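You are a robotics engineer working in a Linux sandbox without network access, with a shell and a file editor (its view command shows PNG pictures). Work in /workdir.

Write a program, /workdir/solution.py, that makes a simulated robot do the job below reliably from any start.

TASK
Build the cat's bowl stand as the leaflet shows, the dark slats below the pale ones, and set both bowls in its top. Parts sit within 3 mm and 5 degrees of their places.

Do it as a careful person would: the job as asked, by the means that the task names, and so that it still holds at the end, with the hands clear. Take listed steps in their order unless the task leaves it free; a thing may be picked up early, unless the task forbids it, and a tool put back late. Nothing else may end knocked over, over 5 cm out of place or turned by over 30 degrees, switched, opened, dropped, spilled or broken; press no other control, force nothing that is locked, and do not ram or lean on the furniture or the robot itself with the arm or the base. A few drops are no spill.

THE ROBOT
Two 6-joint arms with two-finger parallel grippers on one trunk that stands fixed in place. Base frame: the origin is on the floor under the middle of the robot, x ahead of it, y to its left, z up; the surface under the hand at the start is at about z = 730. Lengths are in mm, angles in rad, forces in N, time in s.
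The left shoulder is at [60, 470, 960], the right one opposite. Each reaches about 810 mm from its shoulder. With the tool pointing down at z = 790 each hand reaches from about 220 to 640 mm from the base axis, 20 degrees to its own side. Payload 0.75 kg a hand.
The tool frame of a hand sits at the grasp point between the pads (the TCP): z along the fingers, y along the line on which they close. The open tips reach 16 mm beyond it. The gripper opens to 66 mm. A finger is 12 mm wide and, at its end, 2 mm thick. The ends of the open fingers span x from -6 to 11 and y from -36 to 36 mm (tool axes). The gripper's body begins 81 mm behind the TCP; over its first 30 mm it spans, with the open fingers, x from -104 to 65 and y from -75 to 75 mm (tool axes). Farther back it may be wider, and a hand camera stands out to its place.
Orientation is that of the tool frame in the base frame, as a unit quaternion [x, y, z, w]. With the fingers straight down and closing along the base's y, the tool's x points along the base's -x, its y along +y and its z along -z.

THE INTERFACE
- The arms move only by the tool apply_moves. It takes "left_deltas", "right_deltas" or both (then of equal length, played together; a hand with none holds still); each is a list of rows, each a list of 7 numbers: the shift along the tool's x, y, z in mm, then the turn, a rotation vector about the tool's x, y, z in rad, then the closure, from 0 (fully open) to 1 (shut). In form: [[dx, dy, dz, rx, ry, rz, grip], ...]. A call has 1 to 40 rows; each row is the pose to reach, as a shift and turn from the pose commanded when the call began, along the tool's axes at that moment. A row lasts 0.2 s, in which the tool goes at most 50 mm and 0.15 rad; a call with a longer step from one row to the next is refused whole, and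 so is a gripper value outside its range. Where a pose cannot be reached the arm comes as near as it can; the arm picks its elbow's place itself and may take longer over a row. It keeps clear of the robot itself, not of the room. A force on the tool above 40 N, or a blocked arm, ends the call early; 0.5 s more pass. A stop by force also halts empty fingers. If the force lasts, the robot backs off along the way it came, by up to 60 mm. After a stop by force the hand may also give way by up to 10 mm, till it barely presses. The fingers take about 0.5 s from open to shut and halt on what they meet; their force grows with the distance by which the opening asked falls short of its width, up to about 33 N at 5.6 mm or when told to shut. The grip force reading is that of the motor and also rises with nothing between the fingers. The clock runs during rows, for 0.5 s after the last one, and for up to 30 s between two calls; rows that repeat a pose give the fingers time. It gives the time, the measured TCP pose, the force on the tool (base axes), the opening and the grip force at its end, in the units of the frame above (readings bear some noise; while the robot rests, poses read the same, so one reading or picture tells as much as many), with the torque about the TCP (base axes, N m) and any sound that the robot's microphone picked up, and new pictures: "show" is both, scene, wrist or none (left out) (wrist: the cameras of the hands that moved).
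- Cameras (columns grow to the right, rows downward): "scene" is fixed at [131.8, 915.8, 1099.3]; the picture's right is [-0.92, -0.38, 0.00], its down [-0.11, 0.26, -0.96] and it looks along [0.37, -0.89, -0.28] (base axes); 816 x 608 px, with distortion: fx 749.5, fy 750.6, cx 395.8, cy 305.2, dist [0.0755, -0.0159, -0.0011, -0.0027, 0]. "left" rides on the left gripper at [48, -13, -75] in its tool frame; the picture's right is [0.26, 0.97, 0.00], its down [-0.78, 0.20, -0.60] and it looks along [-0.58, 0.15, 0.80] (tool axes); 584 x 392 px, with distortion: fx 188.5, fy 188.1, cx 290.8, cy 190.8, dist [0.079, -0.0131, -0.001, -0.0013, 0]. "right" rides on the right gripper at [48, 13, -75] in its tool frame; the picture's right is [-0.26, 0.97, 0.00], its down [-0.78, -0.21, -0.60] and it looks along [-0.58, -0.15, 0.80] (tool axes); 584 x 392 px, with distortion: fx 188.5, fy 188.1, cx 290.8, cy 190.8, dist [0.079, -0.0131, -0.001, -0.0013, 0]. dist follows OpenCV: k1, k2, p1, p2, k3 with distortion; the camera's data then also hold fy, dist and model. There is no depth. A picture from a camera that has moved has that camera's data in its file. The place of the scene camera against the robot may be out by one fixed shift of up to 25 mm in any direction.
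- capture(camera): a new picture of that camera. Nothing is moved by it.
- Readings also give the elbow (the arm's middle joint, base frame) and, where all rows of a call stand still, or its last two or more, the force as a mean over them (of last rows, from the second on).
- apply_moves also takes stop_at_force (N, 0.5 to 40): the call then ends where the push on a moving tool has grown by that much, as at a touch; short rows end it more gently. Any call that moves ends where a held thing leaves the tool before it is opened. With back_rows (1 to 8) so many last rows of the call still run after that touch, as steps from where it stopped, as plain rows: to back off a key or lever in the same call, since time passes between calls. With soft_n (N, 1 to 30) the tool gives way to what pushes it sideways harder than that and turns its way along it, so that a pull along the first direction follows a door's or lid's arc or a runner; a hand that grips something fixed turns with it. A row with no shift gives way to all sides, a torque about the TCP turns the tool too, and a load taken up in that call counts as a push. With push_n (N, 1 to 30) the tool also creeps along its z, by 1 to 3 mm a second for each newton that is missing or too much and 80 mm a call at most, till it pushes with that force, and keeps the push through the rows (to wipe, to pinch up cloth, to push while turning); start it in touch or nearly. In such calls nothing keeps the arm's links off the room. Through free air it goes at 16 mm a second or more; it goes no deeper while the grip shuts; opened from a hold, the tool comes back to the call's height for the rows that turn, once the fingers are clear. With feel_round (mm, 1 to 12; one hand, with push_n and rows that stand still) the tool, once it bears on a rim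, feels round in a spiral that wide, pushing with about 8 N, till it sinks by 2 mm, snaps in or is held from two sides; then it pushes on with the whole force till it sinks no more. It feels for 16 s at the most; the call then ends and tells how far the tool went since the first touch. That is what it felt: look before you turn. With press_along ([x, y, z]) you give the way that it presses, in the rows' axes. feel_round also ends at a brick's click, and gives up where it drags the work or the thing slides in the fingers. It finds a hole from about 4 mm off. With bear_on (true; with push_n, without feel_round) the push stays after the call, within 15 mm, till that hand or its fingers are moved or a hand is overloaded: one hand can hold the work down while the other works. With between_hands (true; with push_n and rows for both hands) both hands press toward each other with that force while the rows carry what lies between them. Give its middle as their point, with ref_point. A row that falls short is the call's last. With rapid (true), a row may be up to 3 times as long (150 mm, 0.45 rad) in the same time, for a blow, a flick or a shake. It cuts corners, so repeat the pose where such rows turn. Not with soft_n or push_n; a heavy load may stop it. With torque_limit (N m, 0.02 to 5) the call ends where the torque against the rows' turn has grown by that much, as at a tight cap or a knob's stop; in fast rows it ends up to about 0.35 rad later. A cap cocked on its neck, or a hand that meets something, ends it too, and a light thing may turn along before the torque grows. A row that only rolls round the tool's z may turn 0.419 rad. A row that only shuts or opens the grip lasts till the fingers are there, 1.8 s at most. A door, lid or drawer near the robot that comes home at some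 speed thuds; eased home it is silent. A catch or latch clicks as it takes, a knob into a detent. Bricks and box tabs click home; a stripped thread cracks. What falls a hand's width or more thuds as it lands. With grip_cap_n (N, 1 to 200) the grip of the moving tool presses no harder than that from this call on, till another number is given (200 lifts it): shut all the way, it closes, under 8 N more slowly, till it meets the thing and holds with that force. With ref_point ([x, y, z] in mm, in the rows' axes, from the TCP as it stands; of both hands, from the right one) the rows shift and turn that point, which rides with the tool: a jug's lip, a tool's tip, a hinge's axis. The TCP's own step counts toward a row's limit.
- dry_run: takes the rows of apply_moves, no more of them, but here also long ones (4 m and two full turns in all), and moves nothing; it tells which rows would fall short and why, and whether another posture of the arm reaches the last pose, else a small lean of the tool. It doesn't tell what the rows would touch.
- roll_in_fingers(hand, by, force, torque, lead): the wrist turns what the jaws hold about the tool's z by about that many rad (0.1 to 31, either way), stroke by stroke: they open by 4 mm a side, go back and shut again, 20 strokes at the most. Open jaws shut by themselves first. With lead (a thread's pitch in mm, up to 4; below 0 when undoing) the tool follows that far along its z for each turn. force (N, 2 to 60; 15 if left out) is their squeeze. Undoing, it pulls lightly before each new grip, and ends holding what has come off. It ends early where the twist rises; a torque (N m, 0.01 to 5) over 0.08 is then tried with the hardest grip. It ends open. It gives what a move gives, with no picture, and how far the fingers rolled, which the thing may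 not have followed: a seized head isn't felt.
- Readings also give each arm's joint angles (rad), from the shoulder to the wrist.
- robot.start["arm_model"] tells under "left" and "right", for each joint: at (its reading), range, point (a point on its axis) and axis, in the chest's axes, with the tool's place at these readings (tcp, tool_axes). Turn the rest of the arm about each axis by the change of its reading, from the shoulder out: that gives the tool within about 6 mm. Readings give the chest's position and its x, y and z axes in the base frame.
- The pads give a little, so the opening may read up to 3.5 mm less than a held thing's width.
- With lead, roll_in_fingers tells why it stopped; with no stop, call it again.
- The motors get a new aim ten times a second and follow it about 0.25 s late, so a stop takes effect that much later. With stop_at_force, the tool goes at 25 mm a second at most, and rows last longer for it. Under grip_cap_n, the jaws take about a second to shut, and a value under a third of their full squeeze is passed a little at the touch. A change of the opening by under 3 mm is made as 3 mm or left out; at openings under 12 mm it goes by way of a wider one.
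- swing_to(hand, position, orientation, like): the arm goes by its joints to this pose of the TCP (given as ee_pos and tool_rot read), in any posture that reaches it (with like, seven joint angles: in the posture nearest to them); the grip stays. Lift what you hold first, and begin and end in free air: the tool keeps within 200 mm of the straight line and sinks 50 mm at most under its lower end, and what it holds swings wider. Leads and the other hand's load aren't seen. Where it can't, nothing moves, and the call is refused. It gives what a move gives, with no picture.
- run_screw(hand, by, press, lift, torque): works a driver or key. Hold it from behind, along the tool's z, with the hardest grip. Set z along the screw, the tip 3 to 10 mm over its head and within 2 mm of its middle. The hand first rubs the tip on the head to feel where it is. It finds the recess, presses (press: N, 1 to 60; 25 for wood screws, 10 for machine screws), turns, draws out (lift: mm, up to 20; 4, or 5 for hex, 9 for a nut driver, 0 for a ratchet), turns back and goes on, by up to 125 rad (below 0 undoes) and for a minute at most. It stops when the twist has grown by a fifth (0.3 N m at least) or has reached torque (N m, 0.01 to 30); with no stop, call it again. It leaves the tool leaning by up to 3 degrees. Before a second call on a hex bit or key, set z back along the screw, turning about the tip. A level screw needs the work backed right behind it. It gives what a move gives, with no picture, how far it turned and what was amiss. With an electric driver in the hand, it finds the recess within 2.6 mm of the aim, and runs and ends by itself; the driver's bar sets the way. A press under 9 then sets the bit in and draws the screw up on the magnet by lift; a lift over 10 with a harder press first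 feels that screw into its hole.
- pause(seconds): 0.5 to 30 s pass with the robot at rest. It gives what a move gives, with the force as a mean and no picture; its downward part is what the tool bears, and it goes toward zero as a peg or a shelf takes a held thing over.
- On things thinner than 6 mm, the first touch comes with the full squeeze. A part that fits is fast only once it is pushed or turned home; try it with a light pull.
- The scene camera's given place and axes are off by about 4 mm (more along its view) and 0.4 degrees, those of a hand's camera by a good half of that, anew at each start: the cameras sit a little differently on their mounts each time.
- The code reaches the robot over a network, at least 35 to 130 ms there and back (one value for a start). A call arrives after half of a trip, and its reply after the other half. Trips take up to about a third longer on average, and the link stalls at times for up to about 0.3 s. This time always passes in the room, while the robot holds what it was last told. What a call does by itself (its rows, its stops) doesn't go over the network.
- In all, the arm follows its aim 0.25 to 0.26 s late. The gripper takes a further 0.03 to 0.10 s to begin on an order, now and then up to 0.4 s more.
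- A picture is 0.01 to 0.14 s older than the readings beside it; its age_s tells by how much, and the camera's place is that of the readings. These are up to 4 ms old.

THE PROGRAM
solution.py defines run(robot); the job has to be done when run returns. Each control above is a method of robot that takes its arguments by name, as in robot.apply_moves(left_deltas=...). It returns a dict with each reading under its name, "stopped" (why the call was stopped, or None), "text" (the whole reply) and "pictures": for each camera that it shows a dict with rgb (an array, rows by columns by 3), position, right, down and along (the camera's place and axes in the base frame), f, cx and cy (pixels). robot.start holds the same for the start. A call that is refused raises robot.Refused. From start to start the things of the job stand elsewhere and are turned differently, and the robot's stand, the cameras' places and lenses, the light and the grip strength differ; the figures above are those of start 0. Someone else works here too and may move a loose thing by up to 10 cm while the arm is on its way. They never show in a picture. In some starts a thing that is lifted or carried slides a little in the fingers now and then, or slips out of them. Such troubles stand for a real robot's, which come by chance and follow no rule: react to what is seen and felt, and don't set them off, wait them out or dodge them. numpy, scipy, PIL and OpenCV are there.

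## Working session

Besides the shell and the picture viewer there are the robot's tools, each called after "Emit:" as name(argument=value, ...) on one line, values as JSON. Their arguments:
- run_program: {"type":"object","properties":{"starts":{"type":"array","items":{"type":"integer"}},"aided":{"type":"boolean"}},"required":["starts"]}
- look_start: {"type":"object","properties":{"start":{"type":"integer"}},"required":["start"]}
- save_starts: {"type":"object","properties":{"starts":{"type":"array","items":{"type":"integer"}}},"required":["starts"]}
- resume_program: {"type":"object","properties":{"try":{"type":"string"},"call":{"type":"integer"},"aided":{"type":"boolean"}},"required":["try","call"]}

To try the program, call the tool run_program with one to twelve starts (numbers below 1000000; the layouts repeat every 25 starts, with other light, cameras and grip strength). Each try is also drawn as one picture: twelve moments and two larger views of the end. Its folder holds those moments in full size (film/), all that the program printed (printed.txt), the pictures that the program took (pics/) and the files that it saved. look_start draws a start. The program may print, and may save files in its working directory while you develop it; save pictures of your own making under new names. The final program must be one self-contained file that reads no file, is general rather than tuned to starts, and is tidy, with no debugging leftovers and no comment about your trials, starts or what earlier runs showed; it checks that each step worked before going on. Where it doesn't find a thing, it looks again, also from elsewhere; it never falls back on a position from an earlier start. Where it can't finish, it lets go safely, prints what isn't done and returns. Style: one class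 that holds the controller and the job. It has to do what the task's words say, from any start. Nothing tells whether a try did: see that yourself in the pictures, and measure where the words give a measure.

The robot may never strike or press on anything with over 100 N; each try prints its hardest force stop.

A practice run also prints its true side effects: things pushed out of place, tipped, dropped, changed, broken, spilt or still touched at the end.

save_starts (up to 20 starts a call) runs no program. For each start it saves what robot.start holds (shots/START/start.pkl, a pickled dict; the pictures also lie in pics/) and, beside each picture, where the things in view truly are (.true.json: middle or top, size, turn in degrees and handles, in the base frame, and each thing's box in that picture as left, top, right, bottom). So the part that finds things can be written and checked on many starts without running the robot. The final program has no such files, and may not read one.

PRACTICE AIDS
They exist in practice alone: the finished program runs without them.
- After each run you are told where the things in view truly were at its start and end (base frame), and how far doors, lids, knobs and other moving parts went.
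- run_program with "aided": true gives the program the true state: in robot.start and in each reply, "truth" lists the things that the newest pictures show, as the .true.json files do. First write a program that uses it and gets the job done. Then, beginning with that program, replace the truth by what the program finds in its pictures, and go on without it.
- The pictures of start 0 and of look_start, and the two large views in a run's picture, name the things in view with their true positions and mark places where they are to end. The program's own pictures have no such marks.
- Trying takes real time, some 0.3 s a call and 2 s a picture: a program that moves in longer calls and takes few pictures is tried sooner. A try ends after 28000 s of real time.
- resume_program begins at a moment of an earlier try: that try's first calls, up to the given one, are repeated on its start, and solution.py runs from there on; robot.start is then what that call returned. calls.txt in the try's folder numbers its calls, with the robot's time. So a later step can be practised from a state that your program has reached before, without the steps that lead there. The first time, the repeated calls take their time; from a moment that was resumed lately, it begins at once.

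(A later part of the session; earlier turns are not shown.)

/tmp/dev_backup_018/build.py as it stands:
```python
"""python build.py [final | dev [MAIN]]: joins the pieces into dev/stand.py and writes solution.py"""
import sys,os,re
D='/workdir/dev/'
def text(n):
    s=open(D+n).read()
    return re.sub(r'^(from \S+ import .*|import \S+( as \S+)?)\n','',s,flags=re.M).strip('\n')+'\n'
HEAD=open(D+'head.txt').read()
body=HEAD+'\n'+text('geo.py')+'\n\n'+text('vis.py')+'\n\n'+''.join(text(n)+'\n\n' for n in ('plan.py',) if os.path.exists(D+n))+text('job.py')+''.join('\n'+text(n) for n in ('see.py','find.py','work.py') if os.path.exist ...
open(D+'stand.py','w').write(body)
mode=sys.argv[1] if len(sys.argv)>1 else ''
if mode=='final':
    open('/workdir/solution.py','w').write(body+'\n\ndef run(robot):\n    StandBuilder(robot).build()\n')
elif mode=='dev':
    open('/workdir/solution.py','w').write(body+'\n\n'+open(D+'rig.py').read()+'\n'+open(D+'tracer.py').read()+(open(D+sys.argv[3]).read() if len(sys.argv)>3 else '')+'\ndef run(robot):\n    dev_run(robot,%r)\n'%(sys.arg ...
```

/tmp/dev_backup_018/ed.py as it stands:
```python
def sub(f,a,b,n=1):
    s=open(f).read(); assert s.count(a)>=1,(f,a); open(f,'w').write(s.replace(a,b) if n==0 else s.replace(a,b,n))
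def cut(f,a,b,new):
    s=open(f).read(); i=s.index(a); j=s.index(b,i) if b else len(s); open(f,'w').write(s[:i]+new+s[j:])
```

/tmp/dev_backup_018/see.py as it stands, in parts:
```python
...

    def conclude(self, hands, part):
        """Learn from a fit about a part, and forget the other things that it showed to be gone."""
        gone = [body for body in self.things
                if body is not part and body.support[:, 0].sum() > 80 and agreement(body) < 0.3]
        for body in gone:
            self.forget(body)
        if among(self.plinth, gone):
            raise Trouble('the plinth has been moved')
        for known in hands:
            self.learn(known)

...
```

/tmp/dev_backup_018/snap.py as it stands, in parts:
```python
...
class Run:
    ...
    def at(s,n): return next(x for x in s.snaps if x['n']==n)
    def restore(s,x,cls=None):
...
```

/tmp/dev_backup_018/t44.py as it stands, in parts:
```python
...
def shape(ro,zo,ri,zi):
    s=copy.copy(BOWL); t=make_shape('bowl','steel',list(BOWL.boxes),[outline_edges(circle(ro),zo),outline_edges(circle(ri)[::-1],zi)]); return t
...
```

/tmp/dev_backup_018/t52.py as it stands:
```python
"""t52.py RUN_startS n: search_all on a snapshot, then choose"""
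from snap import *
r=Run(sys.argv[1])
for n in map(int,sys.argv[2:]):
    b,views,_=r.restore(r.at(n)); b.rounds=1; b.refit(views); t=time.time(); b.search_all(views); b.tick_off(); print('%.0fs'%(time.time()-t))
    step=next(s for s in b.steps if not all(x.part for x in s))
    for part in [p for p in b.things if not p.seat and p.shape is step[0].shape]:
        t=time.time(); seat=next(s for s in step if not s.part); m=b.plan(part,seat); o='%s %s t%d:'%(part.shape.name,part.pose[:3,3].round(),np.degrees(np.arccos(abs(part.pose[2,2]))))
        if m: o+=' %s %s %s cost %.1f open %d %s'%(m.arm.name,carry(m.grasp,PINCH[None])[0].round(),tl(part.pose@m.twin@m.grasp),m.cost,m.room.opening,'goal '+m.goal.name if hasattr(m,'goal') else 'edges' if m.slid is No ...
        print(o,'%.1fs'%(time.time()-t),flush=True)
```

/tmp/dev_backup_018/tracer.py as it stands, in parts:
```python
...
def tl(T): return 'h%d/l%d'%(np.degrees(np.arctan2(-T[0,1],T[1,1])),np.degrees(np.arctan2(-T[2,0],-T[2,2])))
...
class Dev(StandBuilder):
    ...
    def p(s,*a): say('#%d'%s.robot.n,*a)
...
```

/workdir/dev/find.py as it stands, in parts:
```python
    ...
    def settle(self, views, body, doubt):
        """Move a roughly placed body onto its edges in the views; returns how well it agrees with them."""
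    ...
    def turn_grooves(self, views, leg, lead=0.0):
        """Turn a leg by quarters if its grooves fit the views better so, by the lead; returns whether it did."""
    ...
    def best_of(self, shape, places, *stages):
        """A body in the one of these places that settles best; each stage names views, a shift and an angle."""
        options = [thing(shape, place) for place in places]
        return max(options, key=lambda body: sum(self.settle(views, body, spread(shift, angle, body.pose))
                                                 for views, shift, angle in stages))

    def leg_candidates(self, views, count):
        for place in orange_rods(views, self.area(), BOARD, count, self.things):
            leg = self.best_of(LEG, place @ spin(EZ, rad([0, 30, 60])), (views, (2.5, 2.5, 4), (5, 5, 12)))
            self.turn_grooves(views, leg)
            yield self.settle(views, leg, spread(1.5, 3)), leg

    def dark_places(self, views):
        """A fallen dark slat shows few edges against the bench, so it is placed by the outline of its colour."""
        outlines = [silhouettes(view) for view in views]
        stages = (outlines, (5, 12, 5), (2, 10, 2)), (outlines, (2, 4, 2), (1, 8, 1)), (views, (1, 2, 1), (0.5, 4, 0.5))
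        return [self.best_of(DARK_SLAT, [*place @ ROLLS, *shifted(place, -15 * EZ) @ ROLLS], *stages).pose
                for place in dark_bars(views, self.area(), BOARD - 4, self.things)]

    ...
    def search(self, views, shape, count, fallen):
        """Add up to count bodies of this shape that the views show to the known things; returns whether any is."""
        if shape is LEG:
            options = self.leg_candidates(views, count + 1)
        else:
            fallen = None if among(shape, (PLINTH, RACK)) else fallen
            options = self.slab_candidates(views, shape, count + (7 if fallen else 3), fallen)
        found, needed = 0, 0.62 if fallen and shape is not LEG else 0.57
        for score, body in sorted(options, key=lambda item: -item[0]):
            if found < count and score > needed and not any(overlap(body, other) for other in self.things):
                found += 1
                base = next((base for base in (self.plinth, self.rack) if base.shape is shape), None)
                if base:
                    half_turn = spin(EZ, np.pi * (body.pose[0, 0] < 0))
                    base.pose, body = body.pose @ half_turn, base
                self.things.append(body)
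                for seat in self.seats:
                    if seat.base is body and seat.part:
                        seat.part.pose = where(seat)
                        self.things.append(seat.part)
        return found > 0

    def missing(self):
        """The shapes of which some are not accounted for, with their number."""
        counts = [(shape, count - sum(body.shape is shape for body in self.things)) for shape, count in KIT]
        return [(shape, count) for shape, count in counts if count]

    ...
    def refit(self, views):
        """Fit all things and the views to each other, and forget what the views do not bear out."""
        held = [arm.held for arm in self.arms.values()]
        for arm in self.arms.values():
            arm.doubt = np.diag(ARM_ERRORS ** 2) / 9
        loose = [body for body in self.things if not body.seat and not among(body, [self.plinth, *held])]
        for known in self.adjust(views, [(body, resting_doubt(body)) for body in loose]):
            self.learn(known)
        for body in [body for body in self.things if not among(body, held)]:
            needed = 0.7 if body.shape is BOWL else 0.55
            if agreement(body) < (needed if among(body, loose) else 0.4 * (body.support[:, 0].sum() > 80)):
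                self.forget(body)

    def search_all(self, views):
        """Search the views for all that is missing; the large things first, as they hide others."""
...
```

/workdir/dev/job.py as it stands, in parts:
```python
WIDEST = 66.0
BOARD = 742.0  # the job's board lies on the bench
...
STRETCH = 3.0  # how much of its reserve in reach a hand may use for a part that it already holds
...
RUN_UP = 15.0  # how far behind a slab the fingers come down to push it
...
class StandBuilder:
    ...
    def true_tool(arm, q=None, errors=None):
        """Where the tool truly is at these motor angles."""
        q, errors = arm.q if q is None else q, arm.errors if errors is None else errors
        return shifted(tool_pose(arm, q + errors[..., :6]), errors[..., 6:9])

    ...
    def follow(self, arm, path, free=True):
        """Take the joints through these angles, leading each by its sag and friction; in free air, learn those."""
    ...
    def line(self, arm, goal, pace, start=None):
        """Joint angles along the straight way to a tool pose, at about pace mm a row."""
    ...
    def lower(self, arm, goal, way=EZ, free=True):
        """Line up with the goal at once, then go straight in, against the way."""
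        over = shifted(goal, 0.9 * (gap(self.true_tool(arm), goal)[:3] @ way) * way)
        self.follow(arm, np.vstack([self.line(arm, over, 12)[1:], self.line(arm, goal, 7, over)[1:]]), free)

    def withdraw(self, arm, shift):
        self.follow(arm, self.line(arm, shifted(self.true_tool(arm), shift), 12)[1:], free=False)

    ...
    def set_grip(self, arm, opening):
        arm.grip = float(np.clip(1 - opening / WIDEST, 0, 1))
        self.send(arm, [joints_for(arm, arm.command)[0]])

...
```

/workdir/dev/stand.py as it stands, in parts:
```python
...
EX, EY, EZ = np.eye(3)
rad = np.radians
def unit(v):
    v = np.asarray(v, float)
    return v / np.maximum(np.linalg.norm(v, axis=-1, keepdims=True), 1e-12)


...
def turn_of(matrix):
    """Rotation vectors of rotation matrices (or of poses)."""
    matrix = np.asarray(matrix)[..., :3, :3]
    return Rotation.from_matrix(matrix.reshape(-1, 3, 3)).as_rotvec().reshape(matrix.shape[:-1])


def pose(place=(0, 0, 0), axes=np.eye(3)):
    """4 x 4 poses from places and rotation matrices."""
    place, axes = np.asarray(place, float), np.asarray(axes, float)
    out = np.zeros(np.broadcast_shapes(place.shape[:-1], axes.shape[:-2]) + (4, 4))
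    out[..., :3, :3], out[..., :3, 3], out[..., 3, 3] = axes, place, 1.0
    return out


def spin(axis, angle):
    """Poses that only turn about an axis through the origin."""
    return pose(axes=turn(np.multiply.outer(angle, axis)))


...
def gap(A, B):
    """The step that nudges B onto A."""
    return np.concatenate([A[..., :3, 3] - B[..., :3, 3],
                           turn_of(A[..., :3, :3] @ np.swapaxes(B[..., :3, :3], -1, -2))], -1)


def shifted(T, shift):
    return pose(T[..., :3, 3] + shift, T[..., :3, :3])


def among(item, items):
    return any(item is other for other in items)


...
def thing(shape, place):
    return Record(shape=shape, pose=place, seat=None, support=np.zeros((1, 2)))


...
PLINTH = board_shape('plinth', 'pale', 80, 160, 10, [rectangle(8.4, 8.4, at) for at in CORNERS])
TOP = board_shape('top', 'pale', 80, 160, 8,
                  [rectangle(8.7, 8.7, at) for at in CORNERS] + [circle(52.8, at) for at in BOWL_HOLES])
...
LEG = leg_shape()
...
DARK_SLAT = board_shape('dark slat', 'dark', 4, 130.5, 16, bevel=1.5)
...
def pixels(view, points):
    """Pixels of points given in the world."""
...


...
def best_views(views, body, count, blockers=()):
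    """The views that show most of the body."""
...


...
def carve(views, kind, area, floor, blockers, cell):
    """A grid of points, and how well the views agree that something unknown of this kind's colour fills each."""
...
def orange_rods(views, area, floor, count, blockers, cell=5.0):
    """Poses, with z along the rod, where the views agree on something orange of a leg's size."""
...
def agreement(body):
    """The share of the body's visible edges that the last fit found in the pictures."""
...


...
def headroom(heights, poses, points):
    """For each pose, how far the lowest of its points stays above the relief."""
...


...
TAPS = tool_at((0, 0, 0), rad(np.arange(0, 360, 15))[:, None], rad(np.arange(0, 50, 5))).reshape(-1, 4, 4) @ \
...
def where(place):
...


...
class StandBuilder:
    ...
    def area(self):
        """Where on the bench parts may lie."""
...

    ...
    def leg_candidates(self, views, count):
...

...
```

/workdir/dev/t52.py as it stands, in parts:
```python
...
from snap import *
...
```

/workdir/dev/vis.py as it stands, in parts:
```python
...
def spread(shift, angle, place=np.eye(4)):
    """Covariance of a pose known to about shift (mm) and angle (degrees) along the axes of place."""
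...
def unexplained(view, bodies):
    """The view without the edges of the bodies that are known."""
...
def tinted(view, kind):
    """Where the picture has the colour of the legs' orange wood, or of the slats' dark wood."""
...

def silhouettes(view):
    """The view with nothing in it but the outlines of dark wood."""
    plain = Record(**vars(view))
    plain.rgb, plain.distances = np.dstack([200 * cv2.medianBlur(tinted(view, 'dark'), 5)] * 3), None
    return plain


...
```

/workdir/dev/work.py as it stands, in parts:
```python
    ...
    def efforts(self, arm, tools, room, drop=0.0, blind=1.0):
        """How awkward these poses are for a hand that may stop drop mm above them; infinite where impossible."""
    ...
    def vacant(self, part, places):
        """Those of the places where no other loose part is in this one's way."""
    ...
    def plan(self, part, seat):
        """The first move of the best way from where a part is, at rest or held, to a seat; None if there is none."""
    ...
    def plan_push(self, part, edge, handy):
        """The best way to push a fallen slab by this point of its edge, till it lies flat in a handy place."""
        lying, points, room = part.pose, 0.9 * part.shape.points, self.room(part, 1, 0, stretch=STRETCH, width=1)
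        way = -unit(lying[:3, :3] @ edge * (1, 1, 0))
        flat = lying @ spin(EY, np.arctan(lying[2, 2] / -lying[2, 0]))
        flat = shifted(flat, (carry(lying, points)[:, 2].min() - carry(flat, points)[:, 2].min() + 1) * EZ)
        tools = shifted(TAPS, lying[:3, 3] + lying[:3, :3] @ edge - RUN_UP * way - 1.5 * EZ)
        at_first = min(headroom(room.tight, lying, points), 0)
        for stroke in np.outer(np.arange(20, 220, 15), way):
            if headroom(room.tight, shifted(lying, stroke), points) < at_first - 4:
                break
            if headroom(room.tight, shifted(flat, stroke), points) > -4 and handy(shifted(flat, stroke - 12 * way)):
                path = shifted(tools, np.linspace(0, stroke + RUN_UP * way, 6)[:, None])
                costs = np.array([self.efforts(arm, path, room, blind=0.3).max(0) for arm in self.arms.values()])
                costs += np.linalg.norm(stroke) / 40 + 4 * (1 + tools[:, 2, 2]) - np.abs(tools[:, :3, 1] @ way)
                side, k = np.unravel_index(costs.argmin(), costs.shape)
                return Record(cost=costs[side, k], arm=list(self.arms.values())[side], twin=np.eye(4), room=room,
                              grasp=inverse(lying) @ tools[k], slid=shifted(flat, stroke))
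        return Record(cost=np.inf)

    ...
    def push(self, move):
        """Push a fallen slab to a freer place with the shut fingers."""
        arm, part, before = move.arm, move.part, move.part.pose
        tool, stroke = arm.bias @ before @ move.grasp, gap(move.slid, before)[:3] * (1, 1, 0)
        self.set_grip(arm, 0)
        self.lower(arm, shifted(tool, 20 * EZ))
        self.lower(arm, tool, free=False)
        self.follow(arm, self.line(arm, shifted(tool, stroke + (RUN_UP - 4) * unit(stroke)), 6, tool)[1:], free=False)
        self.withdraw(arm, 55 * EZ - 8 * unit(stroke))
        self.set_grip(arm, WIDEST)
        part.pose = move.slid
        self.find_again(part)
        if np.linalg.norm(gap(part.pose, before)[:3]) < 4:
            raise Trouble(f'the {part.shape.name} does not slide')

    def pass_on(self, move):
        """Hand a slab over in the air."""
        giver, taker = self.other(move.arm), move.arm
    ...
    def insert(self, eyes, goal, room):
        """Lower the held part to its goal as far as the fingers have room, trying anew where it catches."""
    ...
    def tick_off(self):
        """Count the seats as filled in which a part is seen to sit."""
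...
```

```bash
cd /workdir/dev; export OMP_NUM_THREADS=1 OPENBLAS_NUM_THREADS=1; grep -n "DROPPED top" -A14 ../runs/018_start68/trace.txt | cut -c1-200; ls ../runs/018_start68/film | tail -3; grep -h "left the tool\|slipped out" ../runs/0{12,13,14,15,16,17,18}_*/trace.txt | cut -c1-150 | head -30; python - <<'EOF'
from snap import *
r=Run('018_start68'); b,views,_=r.restore(r.at(556))
T={tuple(t['centre']):t for v in views for t in v.truth}
for t in T.values():
    if 'top' in t['name'] or 'plinth' in t['name']: print({k:v for k,v in t.items() if k!='box'})
import cv2
print(len(views))
ims=[views[k].rgb for k in (0,1,2,11,12,13)]
cv2.imwrite('/workdir/v/a.png',np.clip(np.vstack([np.hstack(ims[:3]),np.hstack(ims[3:])]),0,255).astype(np.uint8)[...,::-1])
EOF
```

```text
219:#507 DROPPED top at [565. 181. 891.] opening 0.0
220-#507 TROUBLE the left hand was stopped: injected drop
221-#508   shut 0.0
222-#508 FORGET top [575. 178. 886.] 0.90
223-#556 FORGET leg [510. 202. 797.] 0.18
224-#556 FOUND top[553, 244, 826]:0.89 MISSING [('leg', 1)]
225-#556 TROUBLE no leg is found within reach
226-#602 FOUND  MISSING [('leg', 1)]
227-#602 TROUBLE no leg is found within reach
228-#646 FORGET end panel [570. 201. 797.] 0.36
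229-#646 FOUND  MISSING [('leg', 1), ('end panel', 1)]
230-#646 TROUBLE no leg is found within reach
231-#692 FOUND leg[657, 62, 750]:0.63 MISSING [('end panel', 1)]
232-#692 FORGET leg [657.  62. 750.] 0.63
233-#692 TROUBLE no leg is found within reach
09_1149s.png
10_1445s.png
11_1799s.png
#760 TROUBLE the left hand was stopped: stopped in row 6 (left hand): the held thing left the tool; the commanded pose is now the measured one
#525 TROUBLE the right hand was stopped: stopped in row 6 (right hand): the held thing left the tool; the commanded pose is now the measured one
#539 TROUBLE the right hand was stopped: stopped in row 5 (right hand): the held thing left the tool; the commanded pose is now the measured one
#759 TROUBLE the left hand was stopped: stopped in row 19 (left hand): the held thing left the tool; the commanded pose is now the measured one
#504 TROUBLE the right hand was stopped: stopped in row 8 (right hand): the held thing left the tool; the commanded pose is now the measured one
#190 TROUBLE the right hand was stopped: stopped in row 5 (right hand): the held thing left the tool; the commanded pose is now the measured one
#176 TROUBLE the right hand was stopped: stopped in row 5 (right hand): the held thing left the tool; the commanded pose is now the measured one
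#374 TROUBLE the left hand was stopped: stopped in row 5 (left hand): the held thing left the tool; the commanded pose is now the measured one
#229 TROUBLE the right hand was stopped: stopped in row 5 (right hand): the held thing left the tool; the commanded pose is now the measured one
{'name': 'stand top', 'centre': [542.0, 243.0, 826.0], 'size': [320.0, 160.0, 16.0], 'yaw': -43.0, 'tilt': 30, 'foot_top_z': [751.0, 902.0]}
{'name': 'stand plinth', 'centre': [560.0, 62.0, 753.0], 'size': [320.0, 160.0, 23.0], 'yaw': -90.0, 'tilt': 0, 'foot_top_z': [742.0, 765.0]}
20grep: ../runs/012_*/trace.txt: No such file or directory
grep: ../runs/013_*/trace.txt: No such file or directory
grep: ../runs/014_*/trace.txt: No such file or directory
```

View /workdir/v/a.png

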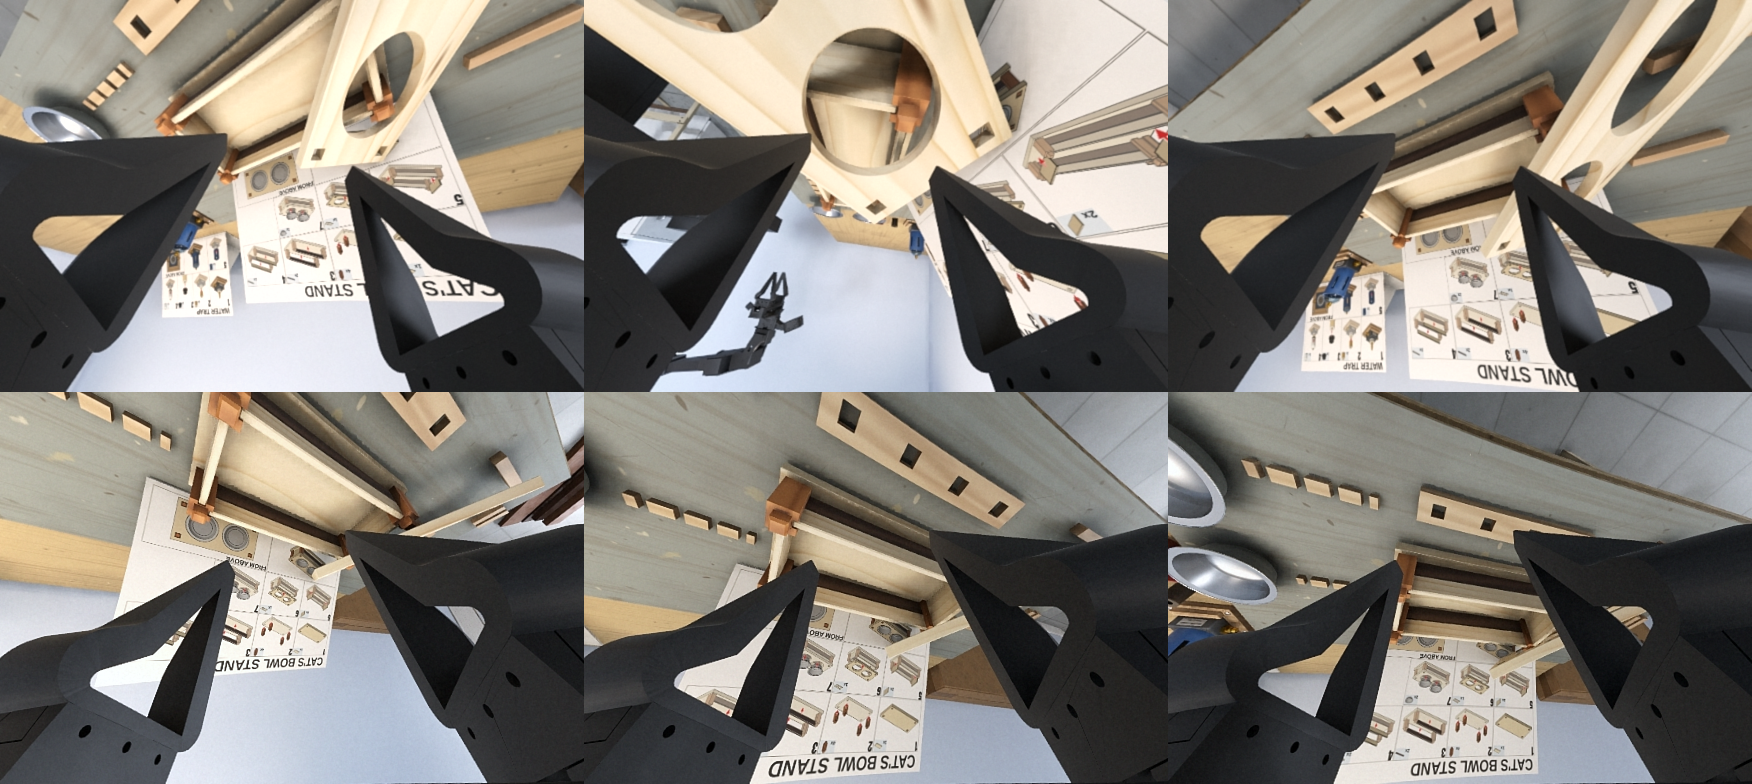

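```bash
cd /workdir/dev; export OMP_NUM_THREADS=1 OPENBLAS_NUM_THREADS=1; cat > /tmp/e3.py <<'EOF'
import sys; sys.path.insert(0,'/workdir/dev')
from ed import *
cut('see.py','    def conclude(','        for body in gone:','''    def absent(self, body, needed):
        """Whether the last fit saw a body's place well, but not the body; a seated one may only be covered."""
        covered = body.seat and (self.missing() or not self.vacant(body, [body.seat]))
        return body.support[:, 0].sum() > 80 and agreement(body) < needed and not covered

    def conclude(self, hands, part):
        """Learn from a fit about a part, and forget the other things that it showed to be gone."""
        gone = [body for body in self.things if body is not part and self.absent(body, 0.3)]
''')
sub('see.py','''        covered = body.seat and (self.missing() or not self.vacant(body, [body.seat]))
        return body.support[:, 0].sum() > 80 and agreement(body) < needed and not covered
''','''        return body.support[:, 0].sum() > 80 and agreement(body) < needed and \\
            not (body.seat and (self.missing() or not self.vacant(body, [body.seat])))
''')
sub('find.py','''            if agreement(body) < (needed if among(body, loose) else 0.4 * (body.support[:, 0].sum() > 80)):
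''','''            if agreement(body) < needed if among(body, loose) else self.absent(body, 0.4):
''')
sub('work.py','''        tool, stroke = arm.bias @ before @ move.grasp, gap(move.slid, before)[:3] * (1, 1, 0)
        self.set_grip(arm, 0)
        self.lower(arm, shifted(tool, 20 * EZ))
        self.lower(arm, tool, free=False)
        self.follow(arm, self.line(arm, shifted(tool, stroke + (RUN_UP - 4) * unit(stroke)), 6, tool)[1:], free=False)
        self.withdraw(arm, 55 * EZ - 8 * unit(stroke))
        self.set_grip(arm, WIDEST)
        part.pose = move.slid
''','''        tool, stroke = arm.bias @ before @ move.grasp, gap(move.slid, before)[:3] * (1, 1, 0)
        way, length = unit(stroke), np.linalg.norm(stroke) + RUN_UP - 4
        self.set_grip(arm, 0)
        self.lower(arm, shifted(tool, 20 * EZ))
        self.lower(arm, tool, free=False)
        stages = shifted(tool, np.outer(np.linspace(0, length, int(length / 14) + 2), way))
        for start, goal in zip(stages, stages[1:]):
            self.follow(arm, self.line(arm, goal, 7, start)[1:], free=False)
            if gap(goal, self.true_tool(arm))[:3] @ way > 6:
                break
        part.pose = shifted(move.slid, gap(self.true_tool(arm), stages[-1])[:3] @ way * way)
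        self.withdraw(arm, 55 * EZ - 8 * way)
        self.set_grip(arm, WIDEST)
''')
EOF
python /tmp/e3.py; python build.py; (python t52.py 018_start68 556 > /tmp/a.txt 2>&1) & python - <<'EOF'
from snap import *
r=Run('018_start53'); b,views,_=r.restore(r.at(717)); b.rounds=1; b.refit(views); b.search_all(views); b.tick_off()
for t in b.things: print(t.shape.name,t.pose[:3,3].round())
part=[p for p in b.things if not p.seat and p.shape is DARK_SLAT][0]
lying,points,room = part.pose, 0.9*part.shape.points, b.room(part,1,0,stretch=STRETCH,width=1)
print(lying.round(2))
for edge in np.array([EY,-EY])*part.shape.bounds[1]:
    way=-unit(lying[:3,:3]@edge*(1,1,0)); tools=shifted(TAPS,lying[:3,3]+lying[:3,:3]@edge-RUN_UP*way-1.5*EZ)
    print(way.round(2),[round(float(headroom(room.tight,shifted(lying,s*way),points))) for s in range(0,220,15)])
    print([[int(np.isfinite(b.efforts(a,shifted(tools,s*way),room)).sum()) for s in range(0,220,15)] for a in b.arms.values()])
EOF
wait; cat /tmp/a.txt
```

```text
#716 FOUND dark slat[474, 5, 746]:0.71 MISSING []
plinth [570.  57. 755.]
rack [420.  57. 750.]
top [531. 356. 768.]
leg [631. 197. 797.]
leg [511. 197. 797.]
leg [630. -83. 797.]
leg [510. -83. 797.]
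dark slat [630.  57. 781.]
pale slat [ 376. -135.  758.]
pale slat [ 525. -177.  758.]
end panel [586. 476. 774.]
end panel [446. 476. 774.]
bowl [ 437. -407.  779.]
bowl [ 683. -310.  781.]
dark slat [474.   5. 746.]
[[  0.02   0.01   1.   473.75]
 [ -0.     1.    -0.01   4.9 ]
 [ -1.    -0.     0.02 746.37]
 [  0.     0.     0.     1.  ]]
[-0.01 -1.    0.  ] [-22, -22, -22, -22, -32, -32, -32, -32, 0, -32, -32, -32, -32, -32, -32]
[[102, 97, 102, 118, 124, 125, 124, 116, 103, 70, 57, 48, 35, 29, 23], [0, 1, 5, 10, 13, 20, 25, 25, 27, 22, 27, 29, 48, 63, 47]]
[ 0.01  1.   -0.  ] [-22, -22, -22, -22, -22, -22, -22, -22, -22, -22, -22, -34, -34, -34, -34]
[[1, 4, 7, 9, 16, 21, 27, 34, 40, 53, 63, 89, 113, 122, 126], [104, 117, 78, 58, 41, 46, 58, 59, 33, 25, 29, 24, 23, 26, 22]]
#555 FOUND  MISSING [('top', 1), ('leg', 1)]
30s
```

```bash
cd /workdir/dev; export OMP_NUM_THREADS=1 OPENBLAS_NUM_THREADS=1; python - <<'EOF'
from ed import *
sub('work.py',"""        lying, points, room = part.pose, 0.9 * part.shape.points, self.room(part, 1, 0, stretch=STRETCH, width=1)
""","""        lying, points = part.pose, np.clip(part.shape.points, *(part.shape.bounds + np.outer([5, -5], EY + EZ)))
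        room = self.room(part, 1, 0, stretch=STRETCH, width=1)
""")
EOF
python build.py; (python t52.py 018_start53 717 424 > /tmp/a.txt 2>&1;python t52.py 018_start76 472 >> /tmp/a.txt 2>&1) & python - <<'EOF'
from snap import *
r=Run('018_start68'); b,views,_=r.restore(r.at(556)); b.rounds=1
seat=next(s for s in b.steps[0] if not s.part); seat.part=thing(LEG,where(seat)); seat.part.seat=seat; b.things.append(seat.part)
b.dropped_at=np.array([575,178.]); b.refit(views); b.search_all(views); b.tick_off()
part=next(p for p in b.things if p.shape is TOP); print(part.pose.round(2)); m=b.plan(part,b.steps[4][0])
print(m and (m.arm.name,tl(part.pose@m.twin@m.grasp),m.cost,tl(where(m.goal)@m.grasp)))
EOF
wait; cat /tmp/a.txt
```

```text
#555 FOUND top[553, 244, 826]:0.89 MISSING []
[[  0.68  -0.71   0.2  553.35]
 [  0.57   0.68   0.46 243.52]
 [ -0.46  -0.2    0.86 825.77]
 [  0.     0.     0.     1.  ]]
('left', 'h-133/l-1', np.float64(1.6376088574850711), 'h179/l-30')
#716 FOUND dark slat[474, 5, 746]:0.71 MISSING []
18s
dark slat [474.   5. 746.] t88: left [ -4. 145.  -1.] h0/l9 cost -0.4 open 1 SLIDE [-0.1 -20.0 0.8|0.0 1.2 -0.0] 3.5s
#423 FOUND dark slat[474, 59, 747]:0.72 MISSING []
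16s
dark slat [474.  59. 747.] t89: left [  4. 145.   1.] h0/l10 cost 1.1 open 1 SLIDE [-0.5 -80.0 0.9|-0.0 -0.3 0.0] 3.5s
#471 FOUND end panel[543, 244, 759]:0.80 MISSING []
17s
end panel [543. 244. 759.] t66: left [  5. -65.   0.] h-75/l14 cost 4.7 open 1 SLIDE [-199.9 -6.9 -9.2|23.5 0.8 -0.1] 0.9s
```

```bash
cd /workdir/dev; export OMP_NUM_THREADS=1 OPENBLAS_NUM_THREADS=1; grep -n "DROPPED\|FOUND\|FORGET\|TROUBLE" ../runs/018_start94/trace.txt | cut -c1-160; cat t48.py
```

```text
2:#49 FOUND 15 MISSING []
27:#87 DROPPED leg at [615. -75. 908.] opening 0.0
28:#87 TROUBLE the right hand was stopped: injected drop
30:#88 FORGET leg [626. -64. 891.] 0.76
31:#139 FOUND  MISSING [('leg', 1)]
91:#242 TROUBLE no leg is found within reach
92:#283 FOUND  MISSING [('leg', 1)]
93:#283 TROUBLE no leg is found within reach
94:#329 FOUND  MISSING [('leg', 1)]
95:#329 TROUBLE no leg is found within reach
96:#373 FOUND  MISSING [('leg', 1)]
97:#373 TROUBLE no leg is found within reach
98:#419 FOUND leg[600, -113, 785]:0.82 MISSING []
134:#481 DROPPED dark slat at [ 429. -204.  864.] opening 0.0
135:#481 TROUBLE the right hand was stopped: injected drop
137:#482 FORGET dark slat [ 522. -190.  854.] 0.84
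138:#535 FOUND dark slat[521, -192, 758]:0.79 MISSING []
275:#791 DROPPED top at [526. 343. 927.] opening 0.0
276:#791 TROUBLE the left hand was stopped: injected drop
278:#792 FORGET top [534. 354. 923.] 0.84
279:#842 FOUND top[526, 366, 768]:0.97 MISSING []
"""t48.py RUN_startS: leg candidates of the first survey vs truth"""
from snap import *
for name in sys.argv[1:]:
    r=Run(name); x=next(x for x in r.snaps if x['kind']=='search'); x2=r.snaps[[k for k,y in enumerate(r.snaps) if y['kind']=='search'][1]]
    b,views,_=r.restore(x)
    b.search(views,RACK,1,None); b.search(views,TOP,1,None); b.refit(views)
    T={tuple(t['centre']):t for v in views for t in v.truth}; pl=next(t for t in T.values() if 'plinth' in t['name'])
    R=spin(EZ,turn_of(b.plinth.pose)[2]-rad((pl['yaw']+180)%180-90))[:3,:3]
    legs=[(b.plinth.pose[:3,3]+R@(np.array(t['centre'])-pl['centre']-[0,0,1.5]),t) for t in T.values() if 'leg' in t['name']]
    for c,t in legs: print('truth',c.round(),t['tilt'],t['yaw'])
    rods=orange_rods(views,b.area(),BOARD,5,b.things)
    for p,(sc,leg) in zip(rods,b.leg_candidates(views,5)): print(p[:3,3].round(),p[:3,2].round(2),'->',leg.pose[:3,3].round(),leg.pose[:3,2].round(2),'%.2f'%sc)
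```

```bash
cd /workdir/dev; export OMP_NUM_THREADS=1 OPENBLAS_NUM_THREADS=1; cat > t55.py <<'EOF'
"""t55.py RUN_startS n...: leg candidates on later searches vs truth"""
from snap import *
r=Run(sys.argv[1])
for n in map(int,sys.argv[2:]):
    b,views,_=r.restore(r.at(n)); b.refit(views)
    T={tuple(t['centre']):t for v in views for t in v.truth}; pl=next(t for t in T.values() if 'plinth' in t['name'])
    R=spin(EZ,turn_of(b.plinth.pose)[2]-rad((pl['yaw']+180)%180-90))[:3,:3]
    for t in T.values():
        if 'leg' in t['name'] and t['tilt']>3: print('truth',(b.plinth.pose[:3,3]+R@(np.array(t['centre'])-pl['centre']-[0,0,1.5])).round(),t['tilt'],t['yaw'])
    rods=orange_rods(views,b.area(),BOARD,2,b.things)
    for p,(sc,leg) in zip(rods,b.leg_candidates(views,2)): print('  ',p[:3,3].round(),p[:3,2].round(2),'->',leg.pose[:3,3].round(),leg.pose[:3,2].round(2),'%.2f'%sc,leg.support.sum(0).round())
EOF
python t55.py 018_start94 139 283 329 > /tmp/a.txt 2>&1 & python t55.py 018_start94 373 419; wait; cat /tmp/a.txt
```

```text
truth [ 600. -112.  785.] 105 -177.0
   [606. -99. 773.] [-0.77  0.    0.64] -> [610. -95. 766.] [-0.8   0.02  0.59] 0.50 [191.  97.]
   [ 611. -144.  783.] [-0.54  0.54  0.64] -> [ 604. -133.  789.] [-0.57  0.59  0.57] 0.39 [220.  86.]
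truth [ 600. -112.  785.] 105 -177.0
   [ 606. -124.  783.] [-0.38 -0.66  0.64] -> [ 601. -115.  782.] [ 0.02 -0.94  0.34] 0.66 [552. 368.]
   [591. -99. 793.] [-0.2  -0.74  0.64] -> [ 596. -103.  788.] [-0.15 -0.79  0.59] 0.41 [414. 172.]
truth [ 563. -112.  784.] 105 -180.0
   [ 571. -104.  773.] [-0.77  0.    0.64] -> [ 575. -104.  762.] [-0.59  0.18  0.79] 0.37 [255.  97.]
   [ 571. -139.  778.] [-0.74  0.2   0.64] -> [ 567. -135.  772.] [-0.45  0.25  0.86] 0.35 [299. 106.]
truth [ 600. -112.  785.] 105 -177.0
   [ 616. -104.  763.] [-0.9   0.    0.44] -> [ 608. -109.  769.] [-0.75  0.14  0.64] 0.36 [340. 123.]
   [ 586. -129.  808.] [-0.54  0.54  0.64] -> [ 591. -128.  805.] [-0.61  0.58  0.54] 0.39 [601. 236.]
truth [ 600. -112.  785.] 105 -177.0
   [ 606. -104.  773.] [-0.77  0.    0.64] -> [ 606. -103.  766.] [-0.56  0.11  0.82] 0.51 [198. 103.]
   [ 611. -139.  773.] [-0.74  0.2   0.64] -> [ 609. -137.  773.] [-0.57  0.24  0.79] 0.49 [197.  97.]
```

```bash
cd /workdir/dev; export OMP_NUM_THREADS=1 OPENBLAS_NUM_THREADS=1; python - <<'EOF'
from snap import *
import cv2
r=Run('018_start94'); rows=[]
for n in (283,373):
    b,views,_=r.restore(r.at(n)); b.refit(views)
    grid,filled=carve(views,'orange',((500,700),(-220,-20)),BOARD,b.things,2.5)
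    im=[filled.max(2),filled.max(0).T[::-1],filled.max(1).T[::-1]]
    im=[cv2.resize(np.pad(i,((0,80-i.shape[0]),(0,82-i.shape[1])),constant_values=.3),None,fx=4,fy=4,interpolation=cv2.INTER_NEAREST) for i in im]
    leg=thing(LEG,pose([600,-112,785])); vs=best_views(views,leg,2,b.things); crops=[]
    for v in vs:
        u,w=pixels(v,leg.pose[None,:3,3])[0].astype(int); p=np.pad(v.rgb,((80,80),(80,80),(0,0))); crops.append(cv2.resize(p[w:w+160,u:u+160],None,fx=2,fy=2))
    rows.append(np.hstack([np.dstack([255*i]*3) for i in im]+crops))
print([(t.shape.name,t.pose[:3,3].round()) for t in b.things if t.shape in (LEG,PLINTH)] if 0 else '')
cv2.imwrite('/workdir/v/a.png',np.clip(np.vstack(rows),0,255).astype(np.uint8)[...,::-1])
EOF
```

```text
(no output)
```

View /workdir/v/a.png

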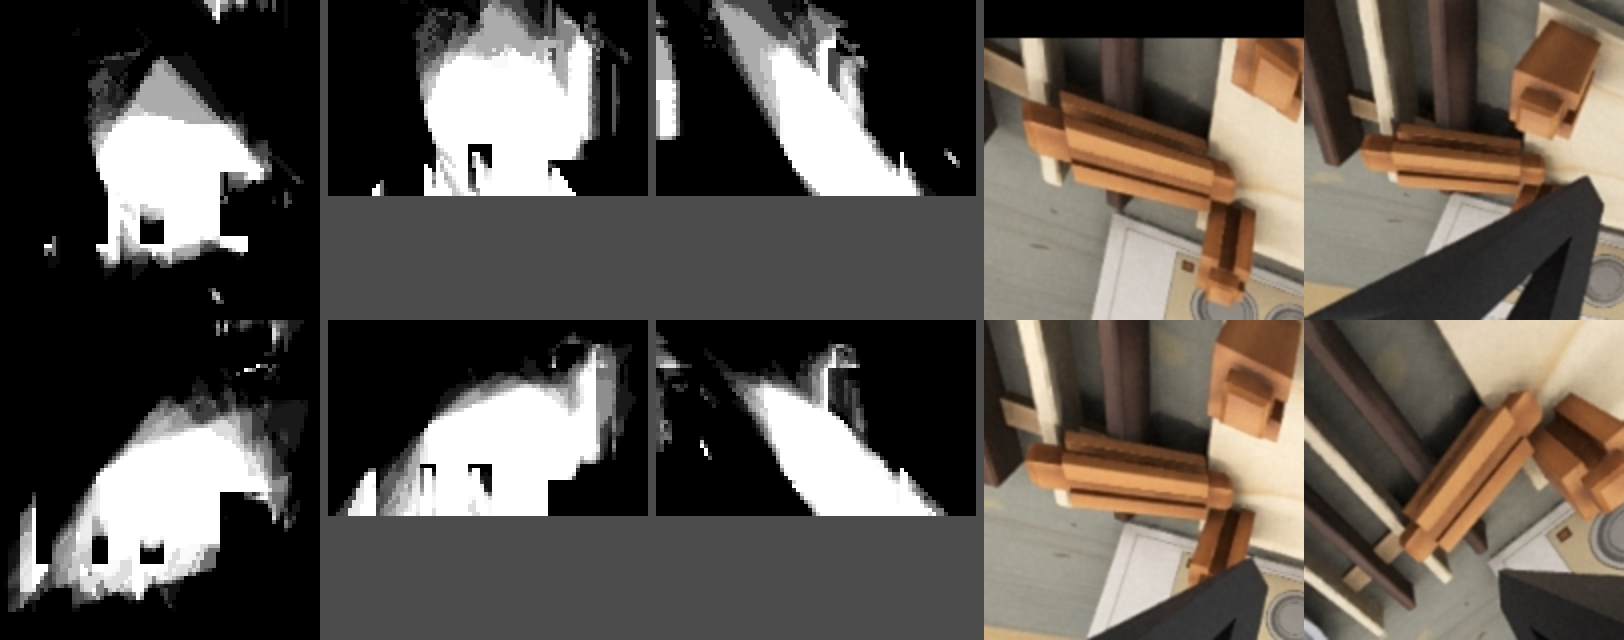

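```bash
cd /workdir/dev; export OMP_NUM_THREADS=1 OPENBLAS_NUM_THREADS=1; python - <<'EOF'
from ed import *
cut('vis.py','def silhouettes(view):','    return plain','''def silhouettes(view, kind):
    """The view with nothing in it but the outlines of this kind of wood."""
    plain = Record(**vars(view))
    plain.rgb, plain.distances = np.dstack([200 * cv2.medianBlur(tinted(view, kind), 5)] * 3), None
''')
sub('find.py',"[silhouettes(view) for view in views]","[silhouettes(view, 'dark') for view in views]")
EOF
python build.py; cat > t56.py <<'EOF'
"""t56.py RUN_startS n...: fallen leg by outlines"""
from snap import *
r=Run(sys.argv[1])
for n in map(int,sys.argv[2:]):
    b,views,_=r.restore(r.at(n)); b.refit(views)
    T={tuple(t['centre']):t for v in views for t in v.truth}; pl=next(t for t in T.values() if 'plinth' in t['name'])
    R=spin(EZ,turn_of(b.plinth.pose)[2]-rad((pl['yaw']+180)%180-90))[:3,:3]
    for t in T.values():
        if 'leg' in t['name'] and t['tilt']>3: print('truth',(b.plinth.pose[:3,3]+R@(np.array(t['centre'])-pl['centre']-[0,0,1.5])).round(),t['tilt'],t['yaw'])
    S=[silhouettes(v,'orange') for v in views]
    for p in orange_rods(views,b.area(),BOARD,1,b.things):
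      for name,V in (('sil',S),('real',views)):
        t=time.time()
        starts=shifted(spin(EZ,rad(np.arange(0,180,30)))@spin(EY,np.pi/2),p[:3,3])
        a=b.best_of(LEG,starts,(V,14,(15,15,25)),(V,5,(6,6,15))); pa=a.pose
        leg=b.best_of(LEG,a.pose@spin(EZ,rad([0,30,60])),(views,(2.5,2.5,4),(5,5,12))); b.turn_grooves(views,leg); sc=b.settle(views,leg,spread(1.5,3))
        print('  ',name,p[:3,3].round(),'->',pa[:3,3].round(),pa[:3,2].round(2),'->',leg.pose[:3,3].round(),leg.pose[:3,2].round(2),'%.2f'%sc,'%.0fs'%(time.time()-t))
EOF
python t56.py 018_start94 139 283 329 > /tmp/a.txt 2>&1 & python t56.py 018_start94 373 419; wait; cat /tmp/a.txt
```

```text
truth [ 600. -112.  785.] 105 -177.0
   sil [606. -99. 773.] -> [606. -99. 773.] [ 1. -0.  0.] -> [615. -94. 772.] [ 0.93 -0.   -0.37] 0.36 3s
   real [606. -99. 773.] -> [ 600. -113.  785.] [-0.06  0.96 -0.26] -> [ 600. -113.  785.] [-0.06  0.96 -0.26] 0.89 2s
truth [ 600. -112.  785.] 105 -177.0
   sil [ 606. -124.  783.] -> [ 606. -124.  783.] [1. 0. 0.] -> [ 615. -127.  784.] [ 0.97  0.14 -0.2 ] 0.25 3s
   real [ 606. -124.  783.] -> [ 600. -113.  785.] [-0.05  0.96 -0.27] -> [ 600. -113.  785.] [-0.05  0.96 -0.26] 0.85 3s
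truth [ 563. -112.  784.] 105 -180.0
   sil [ 571. -104.  773.] -> [ 571. -104.  773.] [1. 0. 0.] -> [ 581. -101.  776.] [ 1.    0.   -0.05] 0.22 3s
   real [ 571. -104.  773.] -> [ 563. -112.  785.] [ 0.    0.96 -0.27] -> [ 563. -112.  785.] [ 0.    0.96 -0.26] 0.88 3s
truth [ 600. -112.  785.] 105 -177.0
   sil [ 616. -104.  763.] -> [ 616. -104.  763.] [ 1. -0.  0.] -> [ 616. -101.  763.] [ 0.99 -0.01 -0.16] 0.21 3s
   real [ 616. -104.  763.] -> [ 600. -113.  785.] [-0.05  0.96 -0.27] -> [ 600. -113.  785.] [-0.05  0.96 -0.27] 0.89 2s
truth [ 600. -112.  785.] 105 -177.0
   sil [ 606. -104.  773.] -> [ 606. -104.  773.] [ 1. -0.  0.] -> [617. -96. 768.] [0.98 0.17 0.13] 0.17 3s
   real [ 606. -104.  773.] -> [ 600. -113.  784.] [-0.05  0.96 -0.26] -> [ 600. -113.  784.] [-0.05  0.96 -0.27] 0.88 2s
```

```bash
cd /workdir/dev; export OMP_NUM_THREADS=1 OPENBLAS_NUM_THREADS=1; python - <<'EOF'
from ed import *
cut('vis.py','def silhouettes(view, kind):','    return plain','''def silhouettes(view):
    """The view with nothing in it but the outlines of dark wood."""
    plain = Record(**vars(view))
    plain.rgb, plain.distances = np.dstack([200 * cv2.medianBlur(tinted(view, 'dark'), 5)] * 3), None
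''')
sub('find.py',"[silhouettes(view, 'dark') for view in views]","[silhouettes(view) for view in views]")
sub('find.py','''    def leg_candidates(self, views, count):
        for place in orange_rods(views, self.area(), BOARD, count, self.things):
''','''    def leg_candidates(self, views, count, fallen):
        """Up to count bodies that may be a leg, with their scores; a fallen one is sought in all headings."""
        rest = [unexplained(view, self.things) for view in views if fallen]
        for place in orange_rods(views, self.area(), BOARD, count, self.things):
            if fallen:
                starts = [place, *shifted(spin(EY, np.pi / 2), place[:3, 3]) @ spin(EX, rad(np.arange(0, 180, 30)))]
                place = self.best_of(LEG, starts, (rest, 14, (15, 15, 25)), (rest, 5, (6, 6, 15))).pose
''')
sub('find.py',"self.leg_candidates(views, count + 1)","self.leg_candidates(views, count + 1, fallen)")
sub('find.py',"0.62 if fallen and shape is not LEG else 0.57","0.62 if fallen else 0.57")
sub('t55.py',"b.leg_candidates(views,2)","b.leg_candidates(views,2,True)")
EOF
python build.py; python t55.py 018_start94 139 283 329 > /tmp/a.txt 2>&1 & python t55.py 018_start94 373 419; wait; cat /tmp/a.txt; grep -n "DROPPED leg" -A4 ../runs/01[78]_*/trace.txt | grep FOUND | cut -c1-140
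```

```text
truth [ 600. -112.  785.] 105 -177.0
   [606. -99. 773.] [-0.77  0.    0.64] -> [ 600. -113.  785.] [ 0.06 -0.96  0.26] 0.89 [520. 464.]
   [ 611. -144.  783.] [-0.54  0.54  0.64] -> [ 600. -113.  785.] [ 0.06 -0.96  0.26] 0.89 [518. 464.]
truth [ 600. -112.  785.] 105 -177.0
   [ 606. -124.  783.] [-0.38 -0.66  0.64] -> [ 600. -113.  785.] [ 0.05 -0.96  0.26] 0.85 [595. 506.]
   [591. -99. 793.] [-0.2  -0.74  0.64] -> [ 600. -113.  785.] [ 0.05 -0.96  0.27] 0.85 [595. 507.]
truth [ 563. -112.  784.] 105 -180.0
   [ 571. -104.  773.] [-0.77  0.    0.64] -> [ 563. -112.  785.] [-0.   -0.96  0.26] 0.88 [732. 649.]
   [ 571. -139.  778.] [-0.74  0.2   0.64] -> [ 563. -112.  785.] [-0.   -0.96  0.26] 0.88 [732. 649.]
truth [ 600. -112.  785.] 105 -177.0
   [ 616. -104.  763.] [-0.9   0.    0.44] -> [ 600. -113.  785.] [ 0.05 -0.96  0.27] 0.89 [822. 735.]
   [ 586. -129.  808.] [-0.54  0.54  0.64] -> [ 600. -113.  785.] [ 0.05 -0.96  0.27] 0.89 [822. 734.]
truth [ 600. -112.  785.] 105 -177.0
   [ 606. -104.  773.] [-0.77  0.    0.64] -> [ 600. -113.  784.] [ 0.05 -0.96  0.27] 0.88 [499. 440.]
   [ 611. -139.  773.] [-0.74  0.2   0.64] -> [ 600. -113.  784.] [ 0.05 -0.96  0.27] 0.88 [499. 441.]
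../runs/017_start51/trace.txt-60-#195 FOUND leg[369, -41, 788]:0.84 MISSING []
../runs/017_start60/trace.txt-53-#185 FOUND leg[455, -75, 758]:0.81 MISSING []
../runs/017_start64/trace.txt-53-#213 FOUND leg[249, 131, 756]:0.76 MISSING []
../runs/017_start67/trace.txt-48-#221 FOUND leg[336, 81, 788]:0.79 MISSING []
../runs/018_start60/trace.txt-53-#185 FOUND leg[357, -129, 757]:0.81 MISSING []
../runs/018_start94/trace.txt-31-#139 FOUND  MISSING [('leg', 1)]
```

```bash
cd /workdir/dev; export OMP_NUM_THREADS=1 OPENBLAS_NUM_THREADS=1; python build.py; awk 'length>120{print FILENAME": "FNR}' stand.py; python -m pyflakes stand.py 2>&1 | head; python build.py dev build drop.py; rm -rf /tmp/dev_backup_019; cp -r /workdir/dev /tmp/dev_backup_019; df -h /workdir | tail -1
```

```text
python3.13: No module named pyflakes
/dev/vda        252G   13G   69G  16% /
```

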